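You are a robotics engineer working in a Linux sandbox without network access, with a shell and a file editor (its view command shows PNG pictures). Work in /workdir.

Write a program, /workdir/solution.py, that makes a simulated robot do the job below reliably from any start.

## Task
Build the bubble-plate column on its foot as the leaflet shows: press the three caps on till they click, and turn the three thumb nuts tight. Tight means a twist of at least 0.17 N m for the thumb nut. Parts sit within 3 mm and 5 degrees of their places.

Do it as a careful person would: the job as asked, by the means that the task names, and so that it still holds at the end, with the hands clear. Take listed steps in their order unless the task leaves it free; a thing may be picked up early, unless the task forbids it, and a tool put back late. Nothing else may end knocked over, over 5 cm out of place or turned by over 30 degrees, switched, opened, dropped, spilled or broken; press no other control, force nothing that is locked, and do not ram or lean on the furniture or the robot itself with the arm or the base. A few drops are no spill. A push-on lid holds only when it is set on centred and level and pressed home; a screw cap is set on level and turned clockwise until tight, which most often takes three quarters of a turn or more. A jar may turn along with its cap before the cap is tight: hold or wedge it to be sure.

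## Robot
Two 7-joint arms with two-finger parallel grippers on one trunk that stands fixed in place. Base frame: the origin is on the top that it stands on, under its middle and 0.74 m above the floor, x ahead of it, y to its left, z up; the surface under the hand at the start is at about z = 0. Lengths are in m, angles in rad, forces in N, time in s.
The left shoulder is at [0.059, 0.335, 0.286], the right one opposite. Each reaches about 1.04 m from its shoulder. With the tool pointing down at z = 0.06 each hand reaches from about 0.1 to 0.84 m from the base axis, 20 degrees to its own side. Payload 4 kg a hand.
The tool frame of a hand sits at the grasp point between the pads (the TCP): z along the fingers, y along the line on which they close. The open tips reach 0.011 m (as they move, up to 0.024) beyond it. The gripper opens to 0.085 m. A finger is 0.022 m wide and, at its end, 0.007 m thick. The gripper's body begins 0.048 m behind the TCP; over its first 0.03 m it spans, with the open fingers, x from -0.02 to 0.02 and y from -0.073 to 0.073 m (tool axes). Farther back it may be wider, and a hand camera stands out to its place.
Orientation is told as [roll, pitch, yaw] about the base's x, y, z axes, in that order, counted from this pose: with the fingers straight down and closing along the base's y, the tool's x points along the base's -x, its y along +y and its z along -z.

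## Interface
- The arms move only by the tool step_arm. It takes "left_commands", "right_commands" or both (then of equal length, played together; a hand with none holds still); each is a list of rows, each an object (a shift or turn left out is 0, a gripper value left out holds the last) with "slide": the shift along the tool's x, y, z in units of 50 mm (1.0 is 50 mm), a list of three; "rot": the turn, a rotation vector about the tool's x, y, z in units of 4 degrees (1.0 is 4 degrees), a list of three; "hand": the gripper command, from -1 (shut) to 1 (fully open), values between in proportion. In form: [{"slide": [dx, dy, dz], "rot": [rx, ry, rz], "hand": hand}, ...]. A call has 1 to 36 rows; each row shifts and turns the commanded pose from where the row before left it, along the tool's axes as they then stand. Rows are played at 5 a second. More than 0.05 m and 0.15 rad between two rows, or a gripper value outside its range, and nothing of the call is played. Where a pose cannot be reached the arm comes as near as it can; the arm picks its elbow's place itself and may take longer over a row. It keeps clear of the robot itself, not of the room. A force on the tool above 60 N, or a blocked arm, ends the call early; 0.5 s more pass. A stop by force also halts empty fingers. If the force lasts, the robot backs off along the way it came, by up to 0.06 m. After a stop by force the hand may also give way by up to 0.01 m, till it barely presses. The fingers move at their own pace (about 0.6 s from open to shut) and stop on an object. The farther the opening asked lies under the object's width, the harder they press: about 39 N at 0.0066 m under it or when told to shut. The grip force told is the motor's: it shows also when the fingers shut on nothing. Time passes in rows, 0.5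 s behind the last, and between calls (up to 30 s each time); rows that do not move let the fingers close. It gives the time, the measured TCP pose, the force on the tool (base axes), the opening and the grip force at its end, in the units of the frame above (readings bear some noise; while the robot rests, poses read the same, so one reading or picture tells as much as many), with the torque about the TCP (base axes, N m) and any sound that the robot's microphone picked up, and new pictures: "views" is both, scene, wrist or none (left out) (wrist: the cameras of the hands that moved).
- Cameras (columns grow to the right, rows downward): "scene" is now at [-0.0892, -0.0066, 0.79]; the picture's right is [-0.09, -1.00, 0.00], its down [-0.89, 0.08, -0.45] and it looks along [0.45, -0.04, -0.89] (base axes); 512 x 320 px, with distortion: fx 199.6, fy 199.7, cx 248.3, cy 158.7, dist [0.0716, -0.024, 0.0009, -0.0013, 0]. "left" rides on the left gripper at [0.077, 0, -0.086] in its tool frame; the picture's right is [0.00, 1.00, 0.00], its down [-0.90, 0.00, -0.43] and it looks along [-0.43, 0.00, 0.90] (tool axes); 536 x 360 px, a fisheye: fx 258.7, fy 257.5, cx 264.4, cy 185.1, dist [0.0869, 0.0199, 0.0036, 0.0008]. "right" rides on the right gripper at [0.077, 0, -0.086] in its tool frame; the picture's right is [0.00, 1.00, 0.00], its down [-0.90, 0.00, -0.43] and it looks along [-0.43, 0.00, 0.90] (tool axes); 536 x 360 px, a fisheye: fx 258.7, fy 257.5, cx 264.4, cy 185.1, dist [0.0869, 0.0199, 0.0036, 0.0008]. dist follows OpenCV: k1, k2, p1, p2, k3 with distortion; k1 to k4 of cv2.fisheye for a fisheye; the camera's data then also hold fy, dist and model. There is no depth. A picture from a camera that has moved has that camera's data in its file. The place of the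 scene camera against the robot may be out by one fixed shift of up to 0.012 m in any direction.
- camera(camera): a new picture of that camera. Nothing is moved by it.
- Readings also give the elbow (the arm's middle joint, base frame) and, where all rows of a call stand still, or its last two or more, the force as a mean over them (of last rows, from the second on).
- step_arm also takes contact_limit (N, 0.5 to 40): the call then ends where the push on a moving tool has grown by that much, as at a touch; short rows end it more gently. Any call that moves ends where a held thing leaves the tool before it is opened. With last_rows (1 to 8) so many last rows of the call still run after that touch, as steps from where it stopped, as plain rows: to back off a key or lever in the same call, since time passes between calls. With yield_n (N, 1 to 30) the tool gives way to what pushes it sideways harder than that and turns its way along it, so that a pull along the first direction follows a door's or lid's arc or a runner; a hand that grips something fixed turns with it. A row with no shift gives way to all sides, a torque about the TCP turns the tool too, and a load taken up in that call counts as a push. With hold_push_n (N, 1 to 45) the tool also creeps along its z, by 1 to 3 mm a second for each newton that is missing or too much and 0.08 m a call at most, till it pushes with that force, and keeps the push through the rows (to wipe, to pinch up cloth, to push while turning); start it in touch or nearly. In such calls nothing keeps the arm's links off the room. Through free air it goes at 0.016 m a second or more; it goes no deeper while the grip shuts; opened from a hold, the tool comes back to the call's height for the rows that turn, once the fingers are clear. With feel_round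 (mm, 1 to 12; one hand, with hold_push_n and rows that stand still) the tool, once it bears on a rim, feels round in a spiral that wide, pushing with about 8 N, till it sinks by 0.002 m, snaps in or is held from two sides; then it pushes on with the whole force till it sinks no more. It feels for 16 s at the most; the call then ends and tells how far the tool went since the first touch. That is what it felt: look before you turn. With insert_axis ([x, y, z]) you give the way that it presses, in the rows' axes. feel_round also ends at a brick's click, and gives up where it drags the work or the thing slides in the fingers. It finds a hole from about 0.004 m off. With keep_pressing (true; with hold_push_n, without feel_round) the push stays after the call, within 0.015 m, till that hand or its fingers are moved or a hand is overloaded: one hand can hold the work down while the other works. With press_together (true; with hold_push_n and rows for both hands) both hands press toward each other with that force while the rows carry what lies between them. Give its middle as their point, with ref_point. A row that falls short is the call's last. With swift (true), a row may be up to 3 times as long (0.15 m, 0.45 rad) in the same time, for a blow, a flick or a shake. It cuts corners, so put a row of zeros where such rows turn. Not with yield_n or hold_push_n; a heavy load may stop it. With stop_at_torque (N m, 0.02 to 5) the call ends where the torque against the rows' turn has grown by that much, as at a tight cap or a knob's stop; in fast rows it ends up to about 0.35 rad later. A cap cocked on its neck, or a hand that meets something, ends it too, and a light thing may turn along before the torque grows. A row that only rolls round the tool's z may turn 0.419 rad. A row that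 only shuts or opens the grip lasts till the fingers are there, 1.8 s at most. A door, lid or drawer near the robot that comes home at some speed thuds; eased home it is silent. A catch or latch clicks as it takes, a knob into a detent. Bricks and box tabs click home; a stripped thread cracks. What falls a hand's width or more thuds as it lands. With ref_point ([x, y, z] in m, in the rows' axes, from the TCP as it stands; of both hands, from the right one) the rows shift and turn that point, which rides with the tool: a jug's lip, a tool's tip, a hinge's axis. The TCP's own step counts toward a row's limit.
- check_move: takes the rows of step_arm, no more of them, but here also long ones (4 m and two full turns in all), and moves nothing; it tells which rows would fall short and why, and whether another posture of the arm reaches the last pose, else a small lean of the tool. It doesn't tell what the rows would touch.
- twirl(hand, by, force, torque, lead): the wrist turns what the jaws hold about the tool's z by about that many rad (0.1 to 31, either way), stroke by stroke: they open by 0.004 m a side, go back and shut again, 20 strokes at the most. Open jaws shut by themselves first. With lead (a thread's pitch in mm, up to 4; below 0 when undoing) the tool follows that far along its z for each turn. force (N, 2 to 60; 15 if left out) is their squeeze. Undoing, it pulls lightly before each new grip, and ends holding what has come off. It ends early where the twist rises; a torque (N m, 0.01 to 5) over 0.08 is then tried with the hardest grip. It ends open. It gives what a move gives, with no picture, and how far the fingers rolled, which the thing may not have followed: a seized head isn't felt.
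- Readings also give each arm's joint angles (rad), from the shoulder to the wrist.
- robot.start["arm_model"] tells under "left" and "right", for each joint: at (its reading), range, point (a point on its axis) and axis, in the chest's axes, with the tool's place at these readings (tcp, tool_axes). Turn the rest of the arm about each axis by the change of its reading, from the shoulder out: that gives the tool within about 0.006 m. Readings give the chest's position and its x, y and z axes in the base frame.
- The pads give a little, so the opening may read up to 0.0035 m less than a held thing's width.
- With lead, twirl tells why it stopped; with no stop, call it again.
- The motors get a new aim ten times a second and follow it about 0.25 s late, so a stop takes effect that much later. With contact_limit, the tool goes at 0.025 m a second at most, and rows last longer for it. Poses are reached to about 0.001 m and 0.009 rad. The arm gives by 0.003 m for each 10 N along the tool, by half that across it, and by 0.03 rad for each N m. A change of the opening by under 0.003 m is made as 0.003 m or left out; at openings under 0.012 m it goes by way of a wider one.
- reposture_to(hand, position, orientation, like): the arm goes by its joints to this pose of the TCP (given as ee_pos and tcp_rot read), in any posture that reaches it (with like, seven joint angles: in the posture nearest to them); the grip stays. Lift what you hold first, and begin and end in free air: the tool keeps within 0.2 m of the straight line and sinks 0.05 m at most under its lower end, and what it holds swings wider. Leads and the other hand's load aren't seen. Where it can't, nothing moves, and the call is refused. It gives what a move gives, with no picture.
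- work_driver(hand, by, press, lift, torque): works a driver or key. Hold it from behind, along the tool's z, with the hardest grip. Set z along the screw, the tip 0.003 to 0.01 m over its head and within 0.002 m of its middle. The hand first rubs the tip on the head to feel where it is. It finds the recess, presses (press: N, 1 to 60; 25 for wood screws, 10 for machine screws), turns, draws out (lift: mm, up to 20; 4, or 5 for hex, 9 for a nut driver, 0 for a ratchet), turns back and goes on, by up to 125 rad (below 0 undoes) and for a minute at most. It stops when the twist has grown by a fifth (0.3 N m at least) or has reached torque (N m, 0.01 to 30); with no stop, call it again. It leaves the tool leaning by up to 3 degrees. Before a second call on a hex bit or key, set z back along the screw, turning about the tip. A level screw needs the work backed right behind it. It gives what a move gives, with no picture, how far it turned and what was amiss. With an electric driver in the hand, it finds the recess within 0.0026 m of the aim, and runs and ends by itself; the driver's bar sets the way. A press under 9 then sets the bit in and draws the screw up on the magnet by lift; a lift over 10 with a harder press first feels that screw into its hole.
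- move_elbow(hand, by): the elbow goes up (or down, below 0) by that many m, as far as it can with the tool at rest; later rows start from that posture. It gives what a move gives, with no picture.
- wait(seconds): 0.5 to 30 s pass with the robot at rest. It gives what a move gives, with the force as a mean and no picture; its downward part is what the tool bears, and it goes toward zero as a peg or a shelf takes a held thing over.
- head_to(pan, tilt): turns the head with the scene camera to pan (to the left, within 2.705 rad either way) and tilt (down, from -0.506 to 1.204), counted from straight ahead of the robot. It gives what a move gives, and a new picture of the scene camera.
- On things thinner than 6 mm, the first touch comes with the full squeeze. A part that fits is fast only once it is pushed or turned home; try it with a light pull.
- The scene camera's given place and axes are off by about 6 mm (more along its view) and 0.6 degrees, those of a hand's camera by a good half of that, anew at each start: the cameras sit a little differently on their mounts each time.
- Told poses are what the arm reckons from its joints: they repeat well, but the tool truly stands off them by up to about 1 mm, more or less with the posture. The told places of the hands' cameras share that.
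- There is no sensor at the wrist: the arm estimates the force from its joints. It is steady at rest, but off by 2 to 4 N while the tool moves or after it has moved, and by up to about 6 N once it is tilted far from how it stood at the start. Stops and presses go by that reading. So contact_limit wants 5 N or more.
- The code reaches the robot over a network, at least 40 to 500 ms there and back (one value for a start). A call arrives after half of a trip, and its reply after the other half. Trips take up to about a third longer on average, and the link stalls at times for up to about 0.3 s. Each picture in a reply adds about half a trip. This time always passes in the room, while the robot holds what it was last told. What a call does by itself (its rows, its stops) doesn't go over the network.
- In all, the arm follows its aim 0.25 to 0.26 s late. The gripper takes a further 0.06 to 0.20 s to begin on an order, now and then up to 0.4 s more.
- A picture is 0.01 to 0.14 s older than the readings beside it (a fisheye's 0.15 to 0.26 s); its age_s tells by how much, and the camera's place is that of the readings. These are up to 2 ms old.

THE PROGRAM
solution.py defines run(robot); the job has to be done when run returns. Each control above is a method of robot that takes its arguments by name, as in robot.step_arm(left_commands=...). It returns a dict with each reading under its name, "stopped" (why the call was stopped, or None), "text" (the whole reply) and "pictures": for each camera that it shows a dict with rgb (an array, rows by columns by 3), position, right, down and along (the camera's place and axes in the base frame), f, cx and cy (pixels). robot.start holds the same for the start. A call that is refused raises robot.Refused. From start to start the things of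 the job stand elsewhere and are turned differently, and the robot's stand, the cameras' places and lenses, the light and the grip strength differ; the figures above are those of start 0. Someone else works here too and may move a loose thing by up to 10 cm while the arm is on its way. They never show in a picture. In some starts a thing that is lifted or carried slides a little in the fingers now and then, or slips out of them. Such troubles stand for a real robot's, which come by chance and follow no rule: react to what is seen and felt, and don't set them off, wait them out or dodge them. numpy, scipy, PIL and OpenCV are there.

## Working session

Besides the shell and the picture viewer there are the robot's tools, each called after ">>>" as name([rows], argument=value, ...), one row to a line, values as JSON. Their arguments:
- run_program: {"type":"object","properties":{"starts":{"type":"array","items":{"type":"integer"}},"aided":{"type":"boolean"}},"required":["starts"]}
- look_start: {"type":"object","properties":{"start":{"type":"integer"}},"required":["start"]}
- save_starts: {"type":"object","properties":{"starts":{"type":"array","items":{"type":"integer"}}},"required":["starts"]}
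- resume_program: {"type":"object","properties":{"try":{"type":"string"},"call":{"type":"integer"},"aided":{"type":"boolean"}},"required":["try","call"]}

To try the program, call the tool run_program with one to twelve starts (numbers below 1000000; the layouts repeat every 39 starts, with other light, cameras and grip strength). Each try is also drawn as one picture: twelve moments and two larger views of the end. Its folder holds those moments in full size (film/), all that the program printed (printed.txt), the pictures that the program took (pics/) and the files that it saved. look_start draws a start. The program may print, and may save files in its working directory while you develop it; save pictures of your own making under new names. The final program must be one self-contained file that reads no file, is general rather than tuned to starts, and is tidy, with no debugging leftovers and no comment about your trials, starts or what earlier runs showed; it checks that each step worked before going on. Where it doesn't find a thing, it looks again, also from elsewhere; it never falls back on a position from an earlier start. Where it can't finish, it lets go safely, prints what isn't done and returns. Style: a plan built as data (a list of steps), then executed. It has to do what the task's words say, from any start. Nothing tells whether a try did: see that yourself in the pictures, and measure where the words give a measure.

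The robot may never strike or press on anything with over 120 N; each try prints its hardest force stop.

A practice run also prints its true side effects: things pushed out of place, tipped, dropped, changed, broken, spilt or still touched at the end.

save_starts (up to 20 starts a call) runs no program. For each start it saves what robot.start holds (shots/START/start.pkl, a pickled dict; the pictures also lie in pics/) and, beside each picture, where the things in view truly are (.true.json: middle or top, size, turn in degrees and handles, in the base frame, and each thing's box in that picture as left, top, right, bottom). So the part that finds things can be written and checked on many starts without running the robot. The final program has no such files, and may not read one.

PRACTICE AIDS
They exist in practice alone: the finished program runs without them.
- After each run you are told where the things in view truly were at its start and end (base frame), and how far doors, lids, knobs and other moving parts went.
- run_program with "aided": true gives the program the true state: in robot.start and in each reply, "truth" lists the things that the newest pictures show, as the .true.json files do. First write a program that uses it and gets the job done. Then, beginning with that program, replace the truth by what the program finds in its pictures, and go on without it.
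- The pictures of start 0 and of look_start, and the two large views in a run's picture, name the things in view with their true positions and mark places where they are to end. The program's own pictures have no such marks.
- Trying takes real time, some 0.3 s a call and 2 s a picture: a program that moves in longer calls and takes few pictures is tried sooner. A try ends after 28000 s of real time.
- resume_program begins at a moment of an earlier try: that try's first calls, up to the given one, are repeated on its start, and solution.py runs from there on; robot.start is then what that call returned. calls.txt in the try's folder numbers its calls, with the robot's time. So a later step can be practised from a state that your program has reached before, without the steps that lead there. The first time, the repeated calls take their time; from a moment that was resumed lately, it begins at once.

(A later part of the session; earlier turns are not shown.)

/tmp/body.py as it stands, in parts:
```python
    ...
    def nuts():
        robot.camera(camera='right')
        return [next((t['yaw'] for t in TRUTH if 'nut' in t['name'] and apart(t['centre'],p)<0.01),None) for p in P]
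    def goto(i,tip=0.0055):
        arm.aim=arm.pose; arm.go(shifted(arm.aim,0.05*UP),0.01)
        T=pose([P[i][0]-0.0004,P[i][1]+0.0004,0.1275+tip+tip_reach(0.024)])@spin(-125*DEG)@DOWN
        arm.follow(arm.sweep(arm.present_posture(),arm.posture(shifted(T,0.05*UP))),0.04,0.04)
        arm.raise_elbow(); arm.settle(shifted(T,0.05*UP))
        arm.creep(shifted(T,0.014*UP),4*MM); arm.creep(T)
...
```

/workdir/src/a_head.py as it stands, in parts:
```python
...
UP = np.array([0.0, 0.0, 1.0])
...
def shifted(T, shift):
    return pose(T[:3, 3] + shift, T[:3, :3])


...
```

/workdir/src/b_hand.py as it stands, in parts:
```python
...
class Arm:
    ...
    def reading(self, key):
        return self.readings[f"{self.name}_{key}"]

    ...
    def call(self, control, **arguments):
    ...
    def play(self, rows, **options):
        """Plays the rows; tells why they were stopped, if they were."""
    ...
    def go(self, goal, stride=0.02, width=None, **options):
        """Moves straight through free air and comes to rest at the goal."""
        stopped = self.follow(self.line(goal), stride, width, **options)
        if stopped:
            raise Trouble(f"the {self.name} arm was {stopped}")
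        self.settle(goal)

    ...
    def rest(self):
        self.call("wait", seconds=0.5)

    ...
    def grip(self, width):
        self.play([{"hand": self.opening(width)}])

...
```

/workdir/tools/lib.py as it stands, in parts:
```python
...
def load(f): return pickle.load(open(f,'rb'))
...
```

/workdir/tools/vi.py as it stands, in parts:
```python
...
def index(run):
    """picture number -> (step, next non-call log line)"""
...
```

```bash
cd /workdir && cat src/h_grasp.py src/i_steps.py
```

```text
# ---------------------------------------------------------------- taking hold and setting down

@dataclass(frozen=True)
class Hold:
    """An upright strip where a part can be pinched, in millimetres, with heights for the finger tips, the best first."""
    place: tuple
    bottom: float
    top: float
    width: float
    tips: tuple
    yaws: tuple = (0,)


HOLDS = {PLATE: Hold((10.25, 0), 9, 18, 44.4, (9.5, 12), (0, 180)),
         PIPE: Hold((0, 0), 24, 48, 12.4, (34, 38, 42)),
         CAP: Hold((0, 0), 0, 19, 19.6, (10, 12, 6)),
         GLASS: Hold((0, 0), 35, 70, 75, (50, 58)),
         GASKET: Hold((0, 34.5), 6, 10, 11.5, (2, 4.5, 6), (0, 180)),
         FLANGE: Hold((0, 0), 10, 36, 35, (14, 22), tuple(range(0, 120, 20))),
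         NUT: Hold((0, 0), 6, 16, 23.8, (5.5, 8, 10))}
IN_HAND = np.array([0.6 * MM, 3 * MM, 0.5 * MM, 0.3 * DEG, 0.3 * DEG, 0])
SLIDING = np.array([4 * MM, 1 * MM, 4 * MM, 1 * DEG, 4 * DEG, 0])


@dataclass
class Grasp:
    cost: float
    arm: Arm = None
    tool: np.ndarray = None
    grip: np.ndarray = None
    opening: float = 0.0
    goal: np.ndarray = None


def width_of(shape):
    return round(HOLDS[shape].width * MM, 4)


def turns_of(shape):
    """The turns about its own axis that leave a part as it was."""
    return [spin(angle) for angle in np.arange(0, TURN - 1e-6, shape.period or 4 * DEG)]


def pinched(shape, grip):
    """The length of the part's strip that lies between the pads, as a share of what is needed to hold it well."""
    hold = HOLDS[shape]
    strip = np.array([[*hold.place, z] for z in np.arange(hold.bottom + 0.5, hold.top)]) * MM
    x, _, z = apply(inverse(grip), strip).T
    return ((np.abs(x) < 9.5 * MM) & (z < tip_reach(width_of(shape)))).sum() / min(len(strip), 10)


@lru_cache(maxsize=None)
def grips(shape, leans):
    """Tool poses in the part's own axes that hold it, each with a cost, the best first."""
    hold, width, found = HOLDS[shape], width_of(shape), []
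    for yaw, lean, (rank, tip), aside in itertools.product(hold.yaws, leans, enumerate(hold.tips), (0, 4, -4, 8, -8)):
        grip = (pose(np.array([*hold.place, tip]) * MM) @ spin(yaw * DEG) @ pose(rotation=rot([0, lean * DEG, 0]))
                @ DOWN @ pose([aside * MM, 0, -tip_reach(width)]))
        share, skin = pinched(shape, grip), apply(inverse(grip), shape.skin)
        if share >= 0.5 and gaps(skin, hand_boxes(round(width + 5 * MM, 4))).min() > 0.7 * MM:
            found.append((abs(lean) / 30 + 0.3 * rank + (aside / 8) ** 2 + max(0, 1 - share), grip))
    return sorted(found, key=lambda choice: choice[0])


def plan_grasp(world, thing, goals, leans):
    """The easiest way to take a thing such that the same grip can set it at a goal; goals are given with their arms."""
    shape, best = thing.shape, Grasp(np.inf)
    rooms = {arm: world.room(arm, but=[thing]) for arm, _ in goals}
    for cost, grip in grips(shape, leans):
        if cost > best.cost - 0.1:
            break
        held = [turn @ grip for turn in turns_of(shape)]
        picks = {arm: room.easiest([thing.pose @ T for T in held], width_of(shape)) for arm, room in rooms.items()}
        for arm, goal in goals:
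            taking, tool, opening = picks[arm]
            if cost + taking < best.cost:
                total = cost + taking + rooms[arm].easiest([goal @ T for T in held], width_of(shape))[0]
                best = Grasp(total, arm, tool, grip, opening, goal) if total < best.cost else best
    note("  grasp", shape.name, best.arm and (best.arm.name, round(best.cost, 2), best.opening, tell(inverse(thing.pose) @ best.tool @ DOWN)))  #D
    return best


def track(world, thing, views):
    """Fits the thing anew to these views. The last one must still show it in its place."""
    others = around(thing.middle, world.things(thing))
    leeway = np.minimum(leeway_of(thing) + TURNING * bool(thing.shape.period), [1, 1, 0.5 * MM, 1, 1, 1])
    last = refine(thing, views[-1:], leeway, others, (4, 2.5, 1.5))
    note("    track", thing.shape.name, np.round((last.middle - thing.middle) / MM, 1), round(last.support, 2), round(credit(last, views[-1:], others), 2))  #D
    if credit(last, views[-1:], others) < 0.7 * LIKELY or apart(last.middle, thing.middle) > 4 * MM:
        world.lose(thing)
        raise Trouble(f"the {thing.shape.name} is no longer in its place")
    thing.pose = refine(thing, views, leeway, others, (2.5, 1.5)).pose
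    note("     ->", tell(thing.pose), versus(thing))  #D


def way_out(world, thing):
    """The least sideways shift that gets a thing out from under whatever hangs over it."""
    skin = thing.skin[::len(thing.skin) // 600 + 1]
    points = np.vstack([other.skin for other in world.column + world.loose])
    points = points[(points[:, 2] > skin[:, 2].min() + 0.01) & (np.hypot(*(points - thing.middle)[:, :2].T) < 0.12)]
    tree = cKDTree(points[:, :2])
    for shift in sorted(disc(0.04, 4 * MM), key=np.linalg.norm) if len(points) else ():
        distances, nearest = tree.query((skin + shift)[:, :2])
        if not ((distances < 3 * MM) & (points[nearest, 2] > skin[:, 2])).any():
            return shift
    return np.zeros(3)


def fit_load(world, arm, view, start, leeway, reaches):
    """The held part's pose in the tool's axes, as the view shows it."""
    turning = TURNING * bool(start.shape.period)
    fit = refine(Thing(start.shape, view.tool @ start.pose), [view], leeway + turning, world.column, reaches, view.tool[:3, :3])
    return Thing(fit.shape, inverse(view.tool) @ fit.pose, fit.support)


def take(world, thing, views, grasp):
    """Picks the thing up, with a look at it before each move."""
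    arm, shape, grip = grasp.arm, thing.shape, grasp.grip
    thing.pose = grasp.tool @ inverse(grip)
    views = [view for view in views if view.arm is arm]
    world.travel(arm, world.room(arm).clear_of(grasp.tool, -grasp.tool[:3, 2], grasp.opening), grasp.opening)
    for back in (0.008 + shape.height - HOLDS[shape].tips[0] * MM, 0.0):
        views.append(arm.picture())
        track(world, thing, views)
        arm.creep(thing.pose @ grip @ pose([0, 0, -back]), 4 * MM if back else 2 * MM)
    views.append(arm.picture())
    track(world, thing, views)
    arm.grip(0)
    arm.rest()
    if abs(arm.width - width_of(shape)) > 3 * MM:
        raise Trouble(f"the fingers did not close on the {shape.name}")
    view = arm.picture()
    arm.load = fit_load(world, arm, view, Thing(shape, inverse(view.tool) @ thing.pose), IN_HAND, (4, 2.5, 1.5))
    arm.sighting = fit_load(world, arm, view, arm.load, SLIDING, (2, 1.5, 1.5))
    note("    held", tell(DOWN @ arm.load.pose), round(arm.load.support, 2), "planned", tell(DOWN @ inverse(grip)), "free", tell(DOWN @ arm.sighting.pose))  #D
    world.lose(thing)
    shift = way_out(world, thing)
    for step in [3 * MM * UP, shift, 8 * MM * UP] if shift.any() else [10 * MM * UP]:
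        arm.go(shifted(arm.aim, step), 3 * MM)
    arm.go(world.room(arm).clear_of(arm.aim, UP, arm.width), 0.01)


def check_load(world, arm):
    """Looks how the part sits in the fingers now, since it may have slid."""
    shape, before = arm.load.shape, arm.sighting
    if abs(arm.width - width_of(shape)) > 4 * MM:
        raise Trouble(f"the {shape.name} has left the fingers")
    view = arm.picture()
    now = fit_load(world, arm, view, before, SLIDING, (2, 1.5, 1.5))
    if now.support < 0.8 * before.support:
        shifts = disc(0.012, MM)[:, [0, 2, 1]] @ view.tool[:3, :3].T
        guesses = [slid(Thing(shape, view.tool @ pose(rotation=rot([0, pitch * DEG, 0])) @ before.pose), [view], shifts, world.column)
                   for pitch in range(-20, 21, 4)]
        guess = max(guesses, key=lambda thing: thing.support)
        wide = fit_load(world, arm, view, Thing(shape, inverse(view.tool) @ guess.pose), SLIDING, (3, 2, 1.5, 1.5))
        now = max(now, wide, key=lambda thing: thing.support)
    change = now.pose @ inverse(before.pose)
    note("    load", np.round((now.middle - before.middle) / MM, 1), np.round(rotvec(change) / DEG, 1), round(before.support, 2), round(now.support, 2), versus(Thing(shape, view.tool @ arm.load.pose)))  #D
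    if now.support < 0.5 * before.support:
        raise Trouble(f"the {shape.name} is not to be seen in the fingers")
    shift, ray = now.middle - before.middle, unit(before.middle - CAMERA_MOUNT[:3, 3])
    if np.linalg.norm(np.cross(shift, ray)) > 0.45 * MM or abs(shift @ ray) > 3 * MM or np.linalg.norm(rotvec(change)) > 2 * DEG:
        note("    SLID")  #D
        arm.load, arm.sighting = Thing(shape, change @ arm.load.pose), now
    return view


def bring(world, arm, goal, entry, blind=False):
    """Carries the held part to just above the height where it enters its place.

    Gives the tool's pose with the part at the goal, and the opening that lets it go there.
    """
    shape, room = arm.load.shape, world.room(arm)
    turns, chosen = [goal @ turn for turn in turns_of(shape)], None
    for stage in ("away", "over", "near"):
        held = arm.load
        if stage != "away" and not blind:
            check_load(world, arm)
        if chosen is None or arm.load is not held:
            _, tool, opening = room.easiest([T @ inverse(arm.load.pose) for T in turns], width_of(shape))
            if tool is None:
                raise Trouble(f"the {shape.name} sits badly in the fingers")
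            chosen = tool
        over = room.clear_of(shifted(chosen, (entry - goal[2, 3]) * UP), UP, arm.width)
        if stage == "away":
            world.travel(arm, over)
        else:
            if np.linalg.norm(rotvec(inverse(arm.aim) @ chosen)) > 12 * DEG:
                arm.go(room.clear_of(arm.aim, UP, arm.width), 0.01)
                world.travel(arm, over)
            arm.go(pose([*chosen[:2, 3], arm.aim[2, 3]], chosen[:3, :3]), 0.005)
            arm.creep(shifted(chosen, (entry - goal[2, 3] + (0.01 if stage == "over" else 0.004)) * UP), 4 * MM)
    return chosen, opening


def lower(arm, tool, slack, searches=0):
    """Lowers the held part until it is borne with the tool at this pose, feeling for the way in where it sticks."""
    def height():
        return (arm.pose - tool)[2, 3]

    arm.aim, track = arm.pose, tool
    for attempt in range(searches + 1):
        if attempt:
            arm.push(10, feel_round=4)
            track = arm.aim
            note("    felt", np.round((arm.pose - tool)[:3, 3] / MM, 1))  #D
        ends = [(max(height() - 0.012, 0), MM), (0.008, 3 * MM), (-slack - 4 * MM, MM)]
        for end, stride in ends if not attempt or height() > slack else ():
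            if end < height() and arm.touch(pose([*track[:2, 3], tool[2, 3] + end], track[:3, :3]), stride):
                break
        note("    lower", np.round((arm.pose - tool)[:3, 3] / MM, 1))  #D
        if height() < -slack - 2 * MM:
            raise Trouble(f"nothing bears the {arm.load.shape.name}")
        if height() < slack:
            return
    raise Trouble(f"the {arm.load.shape.name} does not go down into its place")


def let_go(world, arm, opening):
    """Opens the fingers and backs away; gives the part as it was left."""
    thing = Thing(arm.load.shape, arm.pose @ arm.load.pose, SURE)
    arm.grip(opening)
    arm.load = None
    world.loose.append(thing)
    withdraw(world, arm)
    return thing


def withdraw(world, arm):
    way = UP if arm.load else -arm.aim[:3, 2]
    arm.follow(arm.line(shifted(arm.aim, 0.012 * way)), 3 * MM)
    arm.go(world.room(arm).clear_of(arm.aim, way, arm.width), 0.01)


def free_spots(world, shape, but=None):
    """Free places on the mat for a part, those first that both arms reach well."""
    spots = ground((0.1, -0.5), (0.7, 0.5), 0.02).reshape(-1, 3)
    spots = spots[(world.table.margin(spots) > 0.12) & (world.table.to_wall(spots) > 0.25)]
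    taken = np.vstack([world.clutter, *(thing.skin for thing in world.things(but))])
    space = cKDTree(taken[:, :2]).query(spots[:, :2])[0] - shape.radius
    reach = sum(((np.hypot(*(spots - arm.shoulder)[:, :2].T) - 0.47) / 0.2) ** 4 for arm in world.arms)
    crowd = np.maximum(0, 0.19 - np.hypot(*(spots - world.column[0].pose[:3, 3])[:, :2].T)) / 0.03
    cost = np.minimum(reach, 3 + 0.1 * reach) + crowd + (np.maximum(0, 0.08 - space) / 0.03) ** 2
    return spots[space > 0.03][np.argsort(cost[space > 0.03])]


def set_down(world, arm, goal, blind=False):
    """Puts the held part on the mat; blind, it does so without knowing just how the part sits in the fingers."""
    slack = 0.03 if blind else 4 * MM
    tool, opening = bring(world, arm, shifted(goal, slack * UP), goal[2, 3] + slack, blind)
    idle = arm.borne
    lower(arm, shifted(tool, -slack * UP), slack)
    arm.ease(idle)
    let_go(world, arm, opening)


def stand_aside(world, thing):
    """Stands a part upright on a free spot, where it is out of the way and can be taken straight from above."""
    for _ in range(3):
        spots = free_spots(world, thing.shape)
        if len(spots) == 0:
            raise Trouble("there is no free spot on the mat")
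        world.inspect(spots[0], 0.25, 0.13)
        if any(apart(spots[0], spot) < 1e-6 for spot in free_spots(world, thing.shape)[:20]):
            break
    thing, views = world.locate(thing.shape, thing.middle)
    goals = [(arm, pose(spots[0])) for arm in world.arms]
    grasp = plan_grasp(world, thing, goals, (0, 15, -15, 30, -30, 45, -45))
    if grasp.arm is None:
        raise Trouble(f"there is no way to take the {thing.shape.name}")
    take(world, thing, views, grasp)
    set_down(world, grasp.arm, grasp.goal)


# ---------------------------------------------------------------- the steps

@dataclass(frozen=True)
class Seat:
    """A part's place, in millimetres: the height of its underside there and where it first meets the column,
    how much higher it may stop, and its offset from the axis of the part that centres it."""
    shape: Shape
    base: Shape
    height: float
    entry: float
    slack: float
    radius: float = 0.0
    angle: float = 0.0


THREAD = 1 * MM
NUT_DOWN, NUT_TIGHT = 128.4 * MM, 127 * MM
TIGHT = 0.25


def seen_by(world, arm):
    """From the column's poses to the same as this arm reckons them."""
    return arm.foot @ inverse(world.column[0].pose)


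def seat_pose(world, seat):
    base = next(thing for thing in world.column if thing.shape is seat.base)
    yaw = yaw_of(world.column[0].pose)
    yaw += wrap(yaw_of(base.pose) - yaw, TURN / 3) if base.shape.period else 0.0
    place = base.pose[:3, 3] * [1, 1, 0] + polar(seat.radius * MM, yaw + seat.angle * DEG, seat.height * MM)
    return pose(place) @ spin(yaw)


def builders(world):
    return [arm for arm in world.arms if arm.foot is not None]


def examine(world, seat, arms=None):
    """The part in or near its seat as close views show it, or None."""
    goal = seat_pose(world, seat)
    target = apply(goal, seat.shape.middle)
    top = max(thing.skin[:, 2].max() for thing in world.column + [Thing(seat.shape, goal)])
    views = world.look_round(target, top + 0.125 - target[2], arms or builders(world))
    views = [view for view in views if view.arm is views[-1].arm]
    if not views:
        raise Trouble("the column cannot be looked at")
    frame = seen_by(world, views[0].arm)
    others = [Thing(thing.shape, frame @ thing.pose) for thing in world.column if thing is not world.seated.get(seat)]
    shifts = np.vstack([disc(2 * MM, MM) + [0, 0, z * MM] for z in np.arange(-7, seat.entry - seat.height + 3)])
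    leeway = np.array([3 * MM, 3 * MM, 3 * MM, 3 * DEG, 3 * DEG, 3 * DEG * bool(seat.shape.period)])
    fit = refine(slid(Thing(seat.shape, frame @ goal), views, shifts, others), views, leeway, others, (2.5, 1.5, 1.5))
    fit = Thing(fit.shape, inverse(frame) @ fit.pose, credit(fit, views, others) if fit.shape is not GLASS else fit.support)
    note("  examined", seat.shape.name, tell(inverse(goal) @ fit.pose), round(fit.support, 2), versus(fit))  #D
    return fit if fit.support > LIKELY else None


def confirm(world, seat, arms=None):
    """Looks whether the part sits in its seat, and if so counts it as a part of the column."""
    fit, goal = examine(world, seat, arms), seat_pose(world, seat)
    if fit is None:
        return False
    world.loose = [thing for thing in world.loose if thing.shape is not fit.shape or apart(thing.middle, fit.middle) > 0.015]
    if apart(fit.pose, goal) > 2.5 * MM or abs(fit.pose - goal)[2, 3] > seat.slack * MM or tilt_of(fit.pose) > 4.5 * DEG:
        world.loose.append(fit)
        return False
    world.seated[seat] = Thing(fit.shape, pose([*fit.pose[:2, 3], goal[2, 3]]) @ spin(yaw_of(fit.pose)), fit.support)
    world.column.append(world.seated[seat])
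    return True


def clear_foot(world):
    """Takes out whatever lies in the foot."""
    while inside := [thing for thing in world.loose if apart(thing.middle, world.column[0].pose) < RING.radius]:
        stand_aside(world, inside[0])


def fetch(world, seat):
    """Gets a part for this seat into a hand that can set it in; gives that arm."""
    for _ in range(3):
        thing, views = world.locate(seat.shape)
        goals = [(arm, seen_by(world, arm) @ seat_pose(world, seat)) for arm in builders(world)]
        grasp = plan_grasp(world, thing, goals, (0,))
        if grasp.arm is not None:
            take(world, thing, views, grasp)
            return grasp.arm
        stand_aside(world, thing)
    raise Trouble(f"there is no way to bring the {seat.shape.name} to its place")


def clicks(arm):
    return any(word in sound for sound in arm.heard for word in ("snap", "click"))


def set_in(world, seat):
    """Puts a part into its seat; a cap is pressed on before it is let go."""
    if seat in world.tried and confirm(world, seat):
        return
    arm = fetch(world, seat)
    world.tried.add(seat)
    tool, opening = bring(world, arm, seen_by(world, arm) @ seat_pose(world, seat), seat.entry * MM)
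    idle = arm.borne
    arm.heard.clear()
    lower(arm, tool, seat.slack * MM, searches=3)
    if seat.shape is CAP and not clicks(arm):
        arm.push(26)
    if seat.shape is CAP and clicks(arm):
        world.clicked.add(seat)
    arm.ease(idle)
    let_go(world, arm, opening)
    if not confirm(world, seat, [arm]):
        raise Trouble(f"the {seat.shape.name} does not sit in its place")


def reach_for(world, thing, height, width):
    """Brings the arm that has it easiest down over a part of the column, its finger tips to this height."""
    choices = []
    for arm in builders(world):
        place = apply(seen_by(world, arm), thing.pose[:3, 3] * [1, 1, 0]) + (height + tip_reach(width)) * UP
        poses = [pose(place) @ spin(yaw) @ DOWN for yaw in np.arange(0, TURN, 6 * DEG)]
        cost, tool, opening = world.room(arm, but=[thing]).easiest(poses, width)
        choices.append((cost + 0.3 * arm.parked, arm, tool, opening))
    _, arm, tool, opening = min(choices, key=lambda choice: choice[0])
    if tool is None:
        raise Trouble(f"the {thing.shape.name} cannot be reached")
    opening = opening if width else 0.0
    world.travel(arm, world.room(arm).clear_of(tool, UP, opening), opening)
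    arm.creep(shifted(tool, 0.014 * UP), 4 * MM)
    arm.creep(tool)
    return arm


def press_home(world, seat):
    """Presses a cap that has not clicked yet with the shut finger tips."""
    if seat in world.clicked:
        return
    cap = world.seated[seat]
    arm = reach_for(world, cap, cap.pose[2, 3] + CAP.height + 6 * MM, 0.0)
    idle = arm.borne
    arm.heard.clear()
    arm.touch(shifted(arm.aim, -0.012 * UP))
    for force in (30, 40):
        if not clicks(arm):
            arm.push(force)
    arm.ease(idle)
    withdraw(world, arm)
    if not clicks(arm):
        raise Trouble("the cap does not click")
    world.clicked.add(seat)


def turn_nut(world, nut, angle, **options):
    """Turns a nut clockwise by up to this angle; gives how far the fingers rolled and whether the twist stopped them."""
    arm = reach_for(world, nut, nut.pose[2, 3] + 5.5 * MM, width_of(NUT))
    rolled, stopped = 0.0, None
    while not stopped and rolled < angle - 0.3:
        reply = arm.call("twirl", hand=arm.name, by=angle - rolled, lead=THREAD / MM, **options)
        stopped, rolled = reply["stopped"], rolled + max(abs(reply.get("fingers rolled", 0.0)), 0.01)
    arm.aim = arm.pose
    nut.pose = shifted(nut.pose, -rolled / TURN * THREAD * UP)
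    withdraw(world, arm)
    if stopped and "twist" not in stopped:
        raise Trouble(f"turning the nut ended since {stopped}")
    return rolled, bool(stopped)


def run_down(world, seat):
    """Turns a nut down its rod until it is just over the flange."""
    nut = world.seated[seat]
    for _ in range(4):
        turn_nut(world, nut, max(1.0, (nut.pose[2, 3] - NUT_DOWN) / THREAD * TURN))
        fit = examine(world, seat)
        if fit is None:
            raise Trouble("the nut is not on its rod")
        nut.pose[2, 3] = fit.pose[2, 3]
        if nut.pose[2, 3] < NUT_DOWN + 0.9 * MM:
            return
    raise Trouble("the nut does not run down its rod")


def tighten(world, seats):
    """Tightens the nuts by turns, a little at a time so that the flange stays level, until none of them gives any more."""
    for _ in range(12):
        results = []
        for seat in seats:
            nut = world.seated[seat]
            results.append(turn_nut(world, nut, 2.6, torque=TIGHT))
            nut.pose[2, 3] = max(nut.pose[2, 3], NUT_TIGHT)
        note("  round", results)  #D
        if all(stopped and rolled < 0.5 for rolled, stopped in results):
            return
    raise Trouble("the nuts do not get tight")
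```

```bash
cd /workdir && ls; ls tools; cat tools/ed.py tools/sm.py tools/lg.sh tools/vi.py tools/lib.py tools/build.py; ls runs* | tail -30; df -h . | tail -1
```

```text
pics
runs
shots
solution.py
src
start0
tools
v
base.py
build.py
ed.py
fix25.pkl
lg.sh
lib.py
m2.py
m3.py
m4.py
m_foot.py
mfit.py
mont.py
show.py
sm.py
tab.py
vi.py
xb.py
def sub(f,a,b):
    f='/workdir/src/'+[x for x in __import__('os').listdir('/workdir/src') if x.startswith(f+'_')][0]
    s=open(f).read(); assert s.count(a)==1,(f,a[:60],s.count(a)); open(f,'w').write(s.replace(a,b))
def cut(f,a,b,new=''):
    f='/workdir/src/'+[x for x in __import__('os').listdir('/workdir/src') if x.startswith(f+'_')][0]
    s=open(f).read(); assert s.count(a)==1,(f,a[:60],s.count(a)); i=s.index(a); j=s.index(b,i+1) if b else len(s); open(f,'w').write(s[:i]+new+s[j:])
"""summary of runs: troubles, slides, feel-rounds"""
import sys,glob,re
for pat in sys.argv[1:]:
  for d in sorted(glob.glob(f'/workdir/runs/{pat}*')):
    L=open(d+'/log.txt').read().split('\n'); step=''; out=[]
    for i,l in enumerate(L):
        if l.startswith('STEP'): step=l[5:]
        tag=None
        if l.startswith('TROUBLE'): tag=l[:90]
        elif 'SLID' in l: tag=re.sub(' +',' ',L[i-1])[:100]
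        elif 'felt' in l: tag=re.sub(' +',' ',l)
        elif 'grasp' in l and 'None' in l: tag=l.strip()
        if tag: out.append(f'   {i+1} [{step[:22]}] {tag}')
    print(d.split('/')[-1],L[-2][:40],'rounds',sum(l.startswith('  round') for l in L)); print('\n'.join(out[:14]),end='\n' if out else '')
#!/bin/bash
# usage: lg.sh run from_pattern nlines [all]
f=/workdir/runs/$1/log.txt
if [ "$4" = all ]; then sed -n "/$2/,\$p" $f | grep -v "picture v" | head -$3 | sed 's/  */ /g; s/step_arm //' | cut -c1-230
else sed -n "/$2/,\$p" $f | grep -v "^      " | head -$3 | sed 's/  */ /g' | cut -c1-210; fi
import re,sys
def index(run):
    """picture number -> (step, next non-call log line)"""
    out=[];step=''
    L=open(f'/workdir/runs/{run}/log.txt').read().split('\n')
    for i,l in enumerate(L):
        if l.startswith('STEP'): step=l[5:]
        m=re.match(r'\s+picture v(\d+)',l)
        if m:
            nxt=next((x.strip() for x in L[i+1:] if not x.startswith('      ')),'')
            out.append((int(m.group(1)),step,nxt))
    return out
if __name__=='__main__':
    for n,s,x in index(sys.argv[1]):
        if re.search(sys.argv[2],s): print(n,s[:18],'|',x[:70])
import os; os.environ['OMP_NUM_THREADS']='1'; os.environ['OPENBLAS_NUM_THREADS']='1'
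import sys,pickle,time,glob; sys.path.insert(0,'/workdir/tools')
import build
open('/tmp/sol_%d.py'%os.getpid(),'w').write(build.source()); sys.path.insert(0,'/tmp')
S=__import__('sol_%d'%os.getpid()); globals().update({k:v for k,v in vars(S).items() if not k.startswith('__')})
np.set_printoptions(precision=4,suppress=True,linewidth=200); cv2.setNumThreads(1)
def load(f): return pickle.load(open(f,'rb'))
def tile(ims,n):
    ims=list(ims)
    while len(ims)%n: ims.append(ims[0]*0)
    return np.vstack([np.hstack(ims[i:i+n]) for i in range(0,len(ims),n)])
def save(im,name='a'): cv2.imwrite(f'/workdir/v/{name}.png',np.ascontiguousarray(np.clip(im,0,255).astype(np.uint8)[...,::-1]))
class FakeArm:
    def __init__(s,n): s.name=n; s.camera_fix=np.zeros(9)
def survey(f):
    d=load(f if f.endswith('pkl') else f'/workdir/runs/{f}/survey.pkl'); A={n:FakeArm(n) for n in ('left','right')}
    return [View(v['pic'],A[v['hand']],v['tool'],v['width']) for v in d['views']],d['truth'],A,d
NAMES={'bubble plate':'PLATE','overflow pipe':'PIPE','sight glass':'GLASS','red gasket':'GASKET','brass flange':'FLANGE','bubble cap':'CAP','thumb nut':'NUT','leaflet':'LEAFLET'}
def overlay(view,things,others=(),size=400,pad=10,col=(0,255,0)):
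    o=[outline(t,view,[x for x in list(things)+list(others) if x is not t]) for t in things]
    px=np.vstack([x[1] for x in o]); nr=np.vstack([x[2] for x in o])
    if len(px)==0: return np.zeros((size,size,3),np.uint8)
    c=(px.min(0)+px.max(0))/2; z=size/(np.ptp(px,axis=0).max()+2*pad)
    M=np.array([[z,0,size/2-z*c[0]],[0,z,size/2-z*c[1]]]); im=cv2.warpAffine(view.lens['rgb'],M,(size,size),flags=cv2.INTER_CUBIC)
    off,ok=nearest_edges(view,px,nr,1.5)
    for p,f,k in zip(px,off,ok):
        q=p*z+M[:,2]; cv2.circle(im,(int(q[0]*16),int(q[1]*16)),18,col if k and abs(f)<0.6 else (255,0,255),-1,cv2.LINE_AA,4)
    return im[::-1,::-1]
def shots(run,first=0,last=999,A=None):
    A=A or {n:FakeArm(n) for n in ('left','right')}; V=[]; T=[]
    for f in sorted(glob.glob(f'/workdir/runs/{run}/v[0-9]*.pkl'))[first:last]:
        d=load(f); p=dict(d['pic']); p['rgb']=cv2.imdecode(p['rgb'],1)
        v=View(p,A[d['hand']],d['tool'],d['width']); v.truth=d['truth']; v.fix=d['fix']; V.append(v)
        for t in d['truth']:
            if not any(u['name']==t['name'] and np.allclose(u['centre'],t['centre'],atol=3e-3) for u in T): T.append(t)
    return V,T,A
def table_of(run): return Table(*load(f'/workdir/runs/{run}/table.pkl'))
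def fl(im): return np.ascontiguousarray(im.transpose(1,0,*range(2,im.ndim))[::-1,::-1])
import sys,glob,os
def source(debug=True,extra=(),skip=()):
    s=''
    for f in sorted(glob.glob('/workdir/src/*.py')):
        if os.path.basename(f)[0] in skip: continue
        s+=open(f).read()
    for f in extra: s+='\n\n'+open(f).read()
    if not debug:
        s='\n'.join(l for l in s.split('\n') if not l.rstrip().endswith('#D')).rstrip()+'\n'
    return s
if __name__=='__main__':
    a=sys.argv[1:]
    open('/workdir/solution.py','w').write(source('--final' not in a,[x for x in a if x.endswith('.py')]))
015_start25
016_start25
017_start25
018_start25
019_start25
020_start25
021_start25
022_start25
023_start1
023_start6
024_start1
024_start35
025_start1
025_start35
025_start9
026_start0
026_start11
026_start14
026_start21
026_start36
026_start7
027_start25
028_start25
029_start0
029_start1
029_start25
029_start9
030_start9
031_start9
032_start9
/dev/vda        252G  2.7G   79G   4% /
```

```bash
cd /workdir && cat /tmp/body.py; for r in 030 031 032; do echo == $r; cut -c1-260 runs/${r}_start9/printed.txt | head -40; done
```

```text
def run(robot):
    robot=spy(robot)
    arm=Arm(robot,'right',dict(robot.start))
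    P=[(0.394,0.1),(0.313,0.1468),(0.313,0.0532)]
    def nuts():
        robot.camera(camera='right')
        return [next((t['yaw'] for t in TRUTH if 'nut' in t['name'] and apart(t['centre'],p)<0.01),None) for p in P]
    def goto(i,tip=0.0055):
        arm.aim=arm.pose; arm.go(shifted(arm.aim,0.05*UP),0.01)
        T=pose([P[i][0]-0.0004,P[i][1]+0.0004,0.1275+tip+tip_reach(0.024)])@spin(-125*DEG)@DOWN
        arm.follow(arm.sweep(arm.present_posture(),arm.posture(shifted(T,0.05*UP))),0.04,0.04)
        arm.raise_elbow(); arm.settle(shifted(T,0.05*UP))
        arm.creep(shifted(T,0.014*UP),4*MM); arm.creep(T)
    def series(n,step=0.5):
        M=[]
        for k in range(n):
            arm.play([{'rot':[0,0,step]},{},{},{}]); M.append(arm.reading('moment')[2])
        return np.array(M)
    for rnd in range(5):
        for i in range(3):
            goto(i); arm.call('twirl',hand='right',lead=1.0,by=2.6,torque=0.25)

    def probe(th,step,total=48):
        y0=yaw_of(arm.pose@DOWN)
        st=arm.play([{'rot':[0,0,step/4]}]*int(total/step),stop_at_torque=th)
        d=-wrap(yaw_of(arm.pose@DOWN)-y0)/DEG
        arm.grip(0.036); arm.aim=arm.pose
        arm.play([{'rot':[0,0,-d/16]}]*4)
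        return f"{d:.0f}" if st else '-'
    for i in (0,1):
        goto(i); a=nuts()
        for step in (2,8):
            print('free',step,[(th,probe(th,step)) for th in (0.02,0.04,0.06,0.08,0.12)])
        for step in (2,8):
            out=[]
            for th in (0.12,0.16,0.2,0.24,0.28,0.32):
                r=[]
                for k in range(2):
                    arm.grip(0); r.append(probe(th,step))
                out.append(f"{th}:{'/'.join(r)}")
            print('held',step,*out,a[i],nuts()[i])
== 030
0 {'by': 2.6, 'torque': 0.17} rolled 149 2 - nut turned 150 (97.0, 0.128)
1 {'by': 2.6, 'torque': 0.17} rolled 69 3 STOP nut turned 67 (-22.0, 0.127)
2 {'by': 2.6, 'torque': 0.17} rolled 61 2 STOP nut turned 58 (-32.0, 0.127)
0 {'by': 2.6, 'torque': 0.17} rolled 149 2 - nut turned 149 (-52.0, 0.128)
1 {'by': 2.6, 'torque': 0.17} rolled 17 2 STOP nut turned 0 (-22.0, 0.127)
2 {'by': 2.6, 'torque': 0.17} rolled 1 2 STOP nut turned 8 (-40.0, 0.127)
0 {'by': 2.6, 'torque': 0.17} rolled 149 2 - nut turned 149 (159.0, 0.128)
1 {'by': 2.6, 'torque': 0.17} rolled 21 2 STOP nut turned 0 (-22.0, 0.127)
2 {'by': 2.6, 'torque': 0.17} rolled 2 2 STOP nut turned 3 (-43.0, 0.127)
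0 {'by': 2.6, 'torque': 0.17} rolled 70 3 STOP nut turned 75 (84.0, 0.127)
1 {'by': 2.6, 'torque': 0.17} rolled 16 2 STOP nut turned 0 (-22.0, 0.127)
2 {'by': 2.6, 'torque': 0.17} rolled 11 2 STOP nut turned 4 (-47.0, 0.127)
0 {'by': 2.6, 'torque': 0.2} rolled 2 2 STOP nut turned 3 (81.0, 0.127)
1 {'by': 2.6, 'torque': 0.2} rolled 149 2 - nut turned 0 (-22.0, 0.127)
2 {'by': 2.6, 'torque': 0.2} rolled 21 2 STOP nut turned 6 (-53.0, 0.127)
0 {'by': 2.6, 'torque': 0.2} rolled 2 2 STOP nut turned 0 (81.0, 0.127)
1 {'by': 2.6, 'torque': 0.2} rolled 17 2 STOP nut turned 1 (-23.0, 0.127)
2 {'by': 2.6, 'torque': 0.2} rolled 21 2 STOP nut turned 1 (-54.0, 0.127)
0 {'by': 2.6, 'torque': 0.22, 'force': 60} rolled 2 2 STOP nut turned 0 (81.0, 0.127)
1 {'by': 2.6, 'torque': 0.22, 'force': 60} rolled 149 2 - nut turned 1 (-23.0, 0.127)
2 {'by': 2.6, 'torque': 0.22, 'force': 60} rolled 21 2 STOP nut turned 1 (-54.0, 0.127)
0 {'by': 2.6, 'torque': 0.22, 'force': 60} rolled 58 4 STOP nut turned 2 (79.0, 0.127)
1 {'by': 2.6, 'torque': 0.22, 'force': 60} rolled 17 2 STOP nut turned 0 (-23.0, 0.127)
2 {'by': 2.6, 'torque': 0.22, 'force': 60} rolled 21 2 STOP nut turned 0 (-54.0, 0.127)
0 {'by': 2.6, 'torque': 0.25} rolled 58 4 STOP nut turned 1 (78.0, 0.127)
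1 {'by': 2.6, 'torque': 0.25} rolled 45 2 STOP nut turned 0 (-23.0, 0.127)
2 {'by': 2.6, 'torque': 0.25} rolled 149 5 - nut turned 2 (-56.0, 0.127)
0 {'by': 2.6, 'torque': 0.3, 'force': 60} rolled 149 3 - nut turned 1 (77.0, 0.127)
1 {'by': 2.6, 'torque': 0.3, 'force': 60} rolled 149 3 - nut turned 0 (-23.0, 0.127)
2 {'by': 2.6, 'torque': 0.3, 'force': 60} rolled 149 2 - nut turned 1 (-57.0, 0.127)
0 {'by': 2.6, 'torque': 0.2} rolled 2 2 STOP nut turned 0 (77.0, 0.127)
1 {'by': 2.6, 'torque': 0.2} rolled 149 2 - nut turned 1 (-24.0, 0.127)
2 {'by': 2.6, 'torque': 0.2} rolled 149 2 - nut turned 1 (-58.0, 0.127)
== 031
0 0.0055 grip 26.5 0.0244 free 0.004 0.074 loaded 0.068 0.102 81.0 77.0
1 0.0055 grip 26.1 0.0238 free 0.01 0.077 loaded 0.037 0.095 -25.0 -25.0
2 0.002 grip 25.6 0.0238 free 0.019 0.098 loaded 0.1 0.084 -56.0 -58.0
2 0.011 grip 26.0 0.0241 free 0.028 0.074 loaded 0.088 0.121 -58.0 -60.0
== 032
free 2 [(0.02, '0'), (0.04, '9'), (0.06, '2'), (0.08, '-'), (0.12, '14')]
free 8 [(0.02, '1'), (0.04, '2'), (0.06, '3'), (0.08, '-'), (0.12, '19')]
held 2 0.12:4/5 0.16:5/- 0.2:11/6 0.24:14/13 0.28:11/11 0.32:11/11 79.0 77.0
held 8 0.12:11/2 0.16:9/7 0.2:10/7 0.24:43/11 0.28:-/41 0.32:11/- 79.0 79.0
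free 2 [(0.02, '1'), (0.04, '27'), (0.06, '3'), (0.08, '-'), (0.12, '1')]
free 8 [(0.02, '1'), (0.04, '-'), (0.06, '22'), (0.08, '-'), (0.12, '-')]
held 2 0.12:22/0 0.16:-/24 0.2:1/0 0.24:-/2 0.28:1/- 0.32:-/27 -25.0 -26.0
held 8 0.12:0/1 0.16:27/1 0.2:2/22 0.24:-/- 0.28:23/- 0.32:-/- -25.0 -26.0
```

```bash
cd /workdir && for s in 25 0 1 9; do echo == $s; grep -n "round \[" runs/029_start$s/log.txt | cut -c1-150 | head -24; done; grep "twirl" runs/029_start25/log.txt | sed 's/p \[.*q \[[^]]*\]//' | cut -c1-300 | head -30; grep twirl runs/029_start25/calls.txt | head -3 | cut -c1-600
```

```text
== 25
1054:  round [(2.601, False), (2.601, False), (2.601, False)]
1090:  round [(2.601, False), (2.601, False), (2.601, False)]
1126:  round [(2.601, False), (2.601, False), (2.601, False)]
1159:  round [(1.606, True), (1.204, True), (1.588, True)]
1188:  round [(0.175, True), (0.035, True), (0.367, True)]
== 0
987:  round [(2.601, False), (2.601, False), (2.601, False)]
1021:  round [(2.601, False), (1.257, True), (2.601, False)]
1054:  round [(2.601, False), (0.262, True), (2.601, False)]
1087:  round [(0.471, True), (0.367, True), (1.204, True)]
1119:  round [(0.471, True), (0.297, True), (0.035, True)]
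== 1
993:  round [(2.601, False), (2.601, False), (2.601, False)]
1025:  round [(2.601, False), (2.601, False), (1.518, True)]
1056:  round [(2.601, False), (2.601, False), (0.035, True)]
1087:  round [(0.82, True), (0.663, True), (0.035, True)]
1118:  round [(0.035, True), (0.035, True), (0.017, True)]
== 9
1115:  round [(2.601, False), (2.601, False), (2.601, False)]
1147:  round [(2.601, False), (0.035, True), (2.601, False)]
1179:  round [(2.601, False), (2.601, False), (2.601, False)]
1212:  round [(2.601, False), (2.601, False), (0.384, True)]
1243:  round [(2.601, False), (2.601, False), (0.384, True)]
1274:  round [(0.035, True), (2.601, False), (2.601, False)]
1308:  round [(0.524, True), (2.601, False), (2.601, False)]
1341:  round [(2.601, False), (2.601, False), (2.601, False)]
1374:  round [(0.192, True), (0.035, True), (2.601, False)]
1406:  round [(2.601, False), (2.601, False), (2.601, False)]
1440:  round [(2.601, False), (2.601, False), (1.972, True)]
1473:  round [(0.209, True), (0.035, True), (1.99, True)]
1509:  round [(0.192, True), (0.035, True), (1.012, True)]
1538:  round [(2.601, False), (1.518, True), (0.035, True)]
1569:  round [(2.042, True), (0.035, True), (1.501, True)]
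1601:  round [(2.601, False), (2.601, False), (0.035, True)]
1632:  round [(0.297, True), (2.601, False), (2.601, False)]
1666:  round [(1.379, True), (0.524, True), (2.601, False)]
1698:  round [(1.361, True), (2.601, False), (2.601, False)]
1729:  round [(2.601, False), (2.601, False), (2.601, False)]
1763:  round [(0.314, True), (0.035, True), (0.192, True)]
      [1502] twirl hand=right by=28.90265241302605 lead=1.0   {'fingers rolled': 15.359, 'strokes': 6}
      [1572] twirl hand=right by=13.54365241302605 lead=1.0   {'fingers rolled': 13.544, 'strokes': 6}
      [1797] twirl hand=right by=28.90265241302605 lead=1.0   {'fingers rolled': 15.184, 'strokes': 6}
      [1856] twirl hand=right by=13.718652413026051 lead=1.0   {'fingers rolled': 12.566, 'strokes': 5}
      [1876] twirl hand=right by=1.1526524130260505 lead=1.0   {'fingers rolled': 1.152, 'strokes': 2}
      [2184] twirl hand=right by=28.90265241302605 lead=1.0   {'fingers rolled': 15.882, 'strokes': 6}
      [2244] twirl hand=right by=13.02065241302605 lead=1.0   {'fingers rolled': 12.392, 'strokes': 5}
      [2256] twirl hand=right by=0.6286524130260496 lead=1.0   {'fingers rolled': 0.628, 'strokes': 1}
      [2320] twirl hand=left by=2.6 lead=1.0 torque=0.25   {'fingers rolled': 2.601, 'strokes': 2}
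      [2349] twirl hand=left by=2.6 lead=1.0 torque=0.25   {'fingers rolled': 2.601, 'strokes': 2}
      [2380] twirl hand=left by=2.6 lead=1.0 torque=0.25   {'fingers rolled': 2.601, 'strokes': 2}
      [2415] twirl hand=left by=2.6 lead=1.0 torque=0.25   {'fingers rolled': 2.601, 'strokes': 2}
      [2444] twirl hand=left by=2.6 lead=1.0 torque=0.25   {'fingers rolled': 2.601, 'strokes': 2}
      [2476] twirl hand=left by=2.6 lead=1.0 torque=0.25   {'fingers rolled': 2.601, 'strokes': 2}
      [2510] twirl hand=left by=2.6 lead=1.0 torque=0.25   {'fingers rolled': 2.601, 'strokes': 2}
      [2540] twirl hand=left by=2.6 lead=1.0 torque=0.25   {'fingers rolled': 2.601, 'strokes': 2}
      [2572] twirl hand=left by=2.6 lead=1.0 torque=0.25   {'fingers rolled': 2.601, 'strokes': 2}
      [2614] twirl hand=left by=2.6 lead=1.0 torque=0.25  the twist at the wrist rose to the torque asked for {'fingers rolled': 1.606, 'strokes': 3}
      [2645] twirl hand=left by=2.6 lead=1.0 torque=0.25  the twist at the wrist rose to the torque asked for {'fingers rolled': 1.204, 'strokes': 3}
      [2681] twirl hand=left by=2.6 lead=1.0 torque=0.25  the twist at the wrist rose to the torque asked for {'fingers rolled': 1.588, 'strokes': 3}
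      [2712] twirl hand=left by=2.6 lead=1.0 torque=0.25  the twist at the wrist rose to the torque asked for {'fingers rolled': 0.175, 'strokes': 2}
      [2738] twirl hand=left by=2.6 lead=1.0 torque=0.25  the twist at the wrist rose to the torque asked for {'fingers rolled': 0.035, 'strokes': 2}
      [2765] twirl hand=left by=2.6 lead=1.0 torque=0.25  the twist at the wrist rose to the torque asked for {'fingers rolled': 0.367, 'strokes': 2}
878 1502.4 s twirl
879 1572.4 s twirl
975 1796.8 s twirl
```

```bash
cd /workdir && ls runs/029_start9 | grep -v "^v[0-9]"; ls runs/029_start9/film; cat runs/029_start9/printed.txt; python3 - <<'E'
import pickle,glob
f=sorted(glob.glob('runs/029_start9/v[0-9]*.pkl'))[-1]
d=pickle.load(open(f,'rb'))
for t in d['truth']: print(t)
E
grep -h "grasp_force\|F \[" runs/029_start25/log.txt | head -2
```

```text
calls.txt
film
film.png
log.txt
pics
printed.txt
solution.py
table.pkl
00_0s.png
01_84s.png
02_185s.png
03_508s.png
04_878s.png
05_1200s.png
06_1691s.png
07_2350s.png
08_3095s.png
09_3821s.png
10_4492s.png
11_5043s.png
put the pipe into the plate: the fingers did not close on the pipe
put the pipe into the plate: the fingers did not close on the pipe
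put the pipe into the plate: the fingers did not close on the pipe
set nut 3 on its rod: the right arm was stopped in row 8 (right hand): the held thing left the tool; the commanded pose is now the measured one
set nut 3 on its rod: the right arm was stopped in row 5 (right hand): the held thing left the tool; the commanded pose is now the measured one
turn the three nuts tight: the nuts do not get tight
The column is built: all three caps clicked and all three nuts are tight.
{'name': 'bubble plate', 'centre': [0.34, 0.1, 0.057], 'size': [0.126, 0.126, 0.018], 'yaw': -90.0, 'tilt': 0, 'foot_top_z': [0.048, 0.067]}
{'name': 'overflow pipe', 'centre': [0.34, 0.101, 0.057], 'size': [0.016, 0.017, 0.048], 'yaw': 103.0, 'tilt': 0, 'foot_top_z': [0.033, 0.081]}
{'name': 'sight glass', 'centre': [0.341, 0.1, 0.086], 'size': [0.075, 0.075, 0.07], 'yaw': 42.0, 'tilt': 0, 'foot_top_z': [0.051, 0.121]}
{'name': 'red gasket', 'centre': [0.341, 0.101, 0.119], 'size': [0.079, 0.079, 0.01], 'yaw': 51.0, 'tilt': 0, 'foot_top_z': [0.114, 0.124]}
{'name': 'brass flange', 'centre': [0.341, 0.1, 0.142], 'size': [0.126, 0.126, 0.036], 'yaw': 30.0, 'tilt': 0, 'foot_top_z': [0.123, 0.16]}
{'name': 'bubble cap', 'centre': [0.35, 0.083, 0.062], 'size': [0.02, 0.02, 0.022], 'yaw': 115.0, 'tilt': 0, 'foot_top_z': [0.051, 0.073]}
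{'name': 'bubble cap', 'centre': [0.32, 0.1, 0.062], 'size': [0.02, 0.02, 0.022], 'yaw': -58.0, 'tilt': 0, 'foot_top_z': [0.051, 0.073]}
{'name': 'bubble cap', 'centre': [0.35, 0.118, 0.062], 'size': [0.02, 0.02, 0.022], 'yaw': -39.0, 'tilt': 0, 'foot_top_z': [0.051, 0.073]}
{'name': 'thumb nut', 'centre': [0.313, 0.147, 0.135], 'size': [0.024, 0.024, 0.016], 'yaw': 45.0, 'tilt': 0, 'foot_top_z': [0.127, 0.143]}
{'name': 'thumb nut', 'centre': [0.394, 0.1, 0.137], 'size': [0.024, 0.024, 0.016], 'yaw': -113.0, 'tilt': 0, 'foot_top_z': [0.129, 0.145]}
{'name': 'thumb nut', 'centre': [0.313, 0.053, 0.136], 'size': [0.024, 0.024, 0.016], 'yaw': 26.0, 'tilt': 0, 'foot_top_z': [0.128, 0.144]}
{'name': 'leaflet', 'centre': [0.651, 0.072, 0.133], 'size': [0.42, 0.193, 0.265], 'yaw': -93.0, 'tilt': 0, 'foot_top_z': [0.0, 0.265]}
{'name': 'plate rest', 'centre': [0.41, 0.309, 0.009], 'size': [0.072, 0.072, 0.018], 'yaw': -118.0, 'tilt': 0, 'foot_top_z': [0.0, 0.018]}
{'name': 'peg block', 'centre': [0.38, 0.42, 0.015], 'size': [0.05, 0.05, 0.03], 'yaw': -90.0, 'tilt': 0, 'foot_top_z': [0.0, 0.03]}
      [9] step_arm l=36 p [253.9 601.7 368.8] yaw -148.2 tilt 0.3 F [0.9, -1.4, 1.2] w 0.0851 q [-0.5  0.   0.5  1.6 -0.   1.5  0.4]  
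      [11] step_arm l=7 p [159.6 603.3 380.1] yaw -110.2 tilt 0.3 F [1.0, -0.1, 0.9] w 0.0851 q [-0.6 -0.1  0.6  1.7  0.   1.5 -0. ]  
```

```bash
cd /workdir && python3 - <<'E'
s=open('/tmp/body.py').read()
s=s[:s.index("    def probe")]
s+='''
    def twist(roll,step=2):
        arm.grip(0)
        arm.play([{'rot':[0,0,step/4]}]*int(roll/step))
        m0=arm.reading('moment')[2]
        arm.rest(); m1=arm.reading('moment')[2]; w=arm.width
        arm.call('wait',seconds=3.0); m2=arm.reading('moment')[2]
        arm.grip(0.034); arm.rest(); m3=arm.reading('moment')[2]
        return m0-m3,m1-m3,m2-m3,w*1000
    for i in (0,1):
        goto(i); a=nuts()
        print('nut',i)
        R=np.array([twist(4) for k in range(9)])
        for r in R.T: print(np.round(r,2))
        print(a[i],nuts()[i])
    arm.aim=arm.pose; arm.go(shifted(arm.aim,0.05*UP),0.01)
    print('free'); R=np.array([twist(4) for k in range(4)])
    for r in R.T: print(np.round(r,2))
'''
open('/tmp/body2.py','w').write(s)
E
python3 tools/build.py /tmp/body2.py
```

```text
(no output)
```

>>> resume_program(try="029_start9", call=1174, aided=true)

```text
start 9: the program ran to its end; ended at 3169 s after 289 calls; force stops 0; side effects: none; picture: runs/033_start9/film.png
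truly, at the start (base frame, m): bubble plate middle [0.227, 0.104, 0.014], turned -167.0 degrees; overflow pipe middle [0.394, 0.326, 0.03], turned 113.0 degrees; sight glass middle [0.477, 0.053, 0.035], turned 83.0 degrees; red gasket middle [0.299, -0.142, 0.005], turned -94.0 degrees; brass flange middle [0.46, -0.094, 0.018], turned 0.0 degrees; bubble cap middle [0.227, 0.257, 0.011], turned 119.0 degrees; bubble cap middle [0.272, 0.265, 0.011], turned -38.0 degrees; bubble cap middle [0.325, 0.263, 0.011], turned 127.0 degrees; thumb nut middle [0.174, -0.199, 0.008], turned -129.0 degrees; thumb nut middle [0.202, -0.061, 0.008], turned 12.0 degrees; thumb nut middle [0.418, -0.272, 0.008], turned -101.0 degrees; plate rest middle [0.41, 0.309, 0.009], turned -118.0 degrees; leaflet middle [0.651, 0.072, 0.133], turned -93.0 degrees; peg block middle [0.38, 0.42, 0.015], turned -90.0 degrees
truly, at the end (base frame, m): bubble plate middle [0.34, 0.1, 0.057], turned -90.0 degrees; sight glass middle [0.341, 0.1, 0.085], turned 42.0 degrees; brass flange middle [0.341, 0.1, 0.141], turned 30.0 degrees; thumb nut middle [0.313, 0.147, 0.135], turned -25.0 degrees; thumb nut middle [0.394, 0.1, 0.135], turned 80.0 degrees; thumb nut middle [0.313, 0.053, 0.135], turned -55.0 degrees; plate rest middle [0.41, 0.309, 0.009], turned -118.0 degrees; peg block middle [0.38, 0.42, 0.015], turned -90.0 degrees; leaflet middle [0.651, 0.072, 0.133], turned -93.0 degrees
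nut 0
[ 0.04  0.2   0.26  0.16  0.29  0.12  0.06 -0.02  0.13]
[0.03 0.06 0.13 0.14 0.24 0.07 0.   0.01 0.13]
[-0.06  0.04  0.19  0.05  0.14 -0.06 -0.07 -0.02 -0.01]
[23.8 24.1 24.1 24.4 24.4 24.4 24.1 24.1 23.8]
81.0 80.0
nut 1
[ 0.16  0.1   0.18 -0.06  0.13  0.2   0.25  0.13  0.2 ]
[ 0.13  0.1   0.16 -0.21  0.1   0.19  0.14  0.14  0.16]
[ 0.1  -0.11 -0.03 -0.05 -0.06  0.22  0.04  0.04  0.05]
[24.4 24.4 24.1 24.1 23.8 24.1 24.1 24.4 24.4]
-25.0 -25.0
free
[ 0.   -0.01  0.    0.  ]
[ 0.   -0.01  0.    0.  ]
[-0.01  0.    0.    0.  ]
[0. 0. 0. 0.]
```

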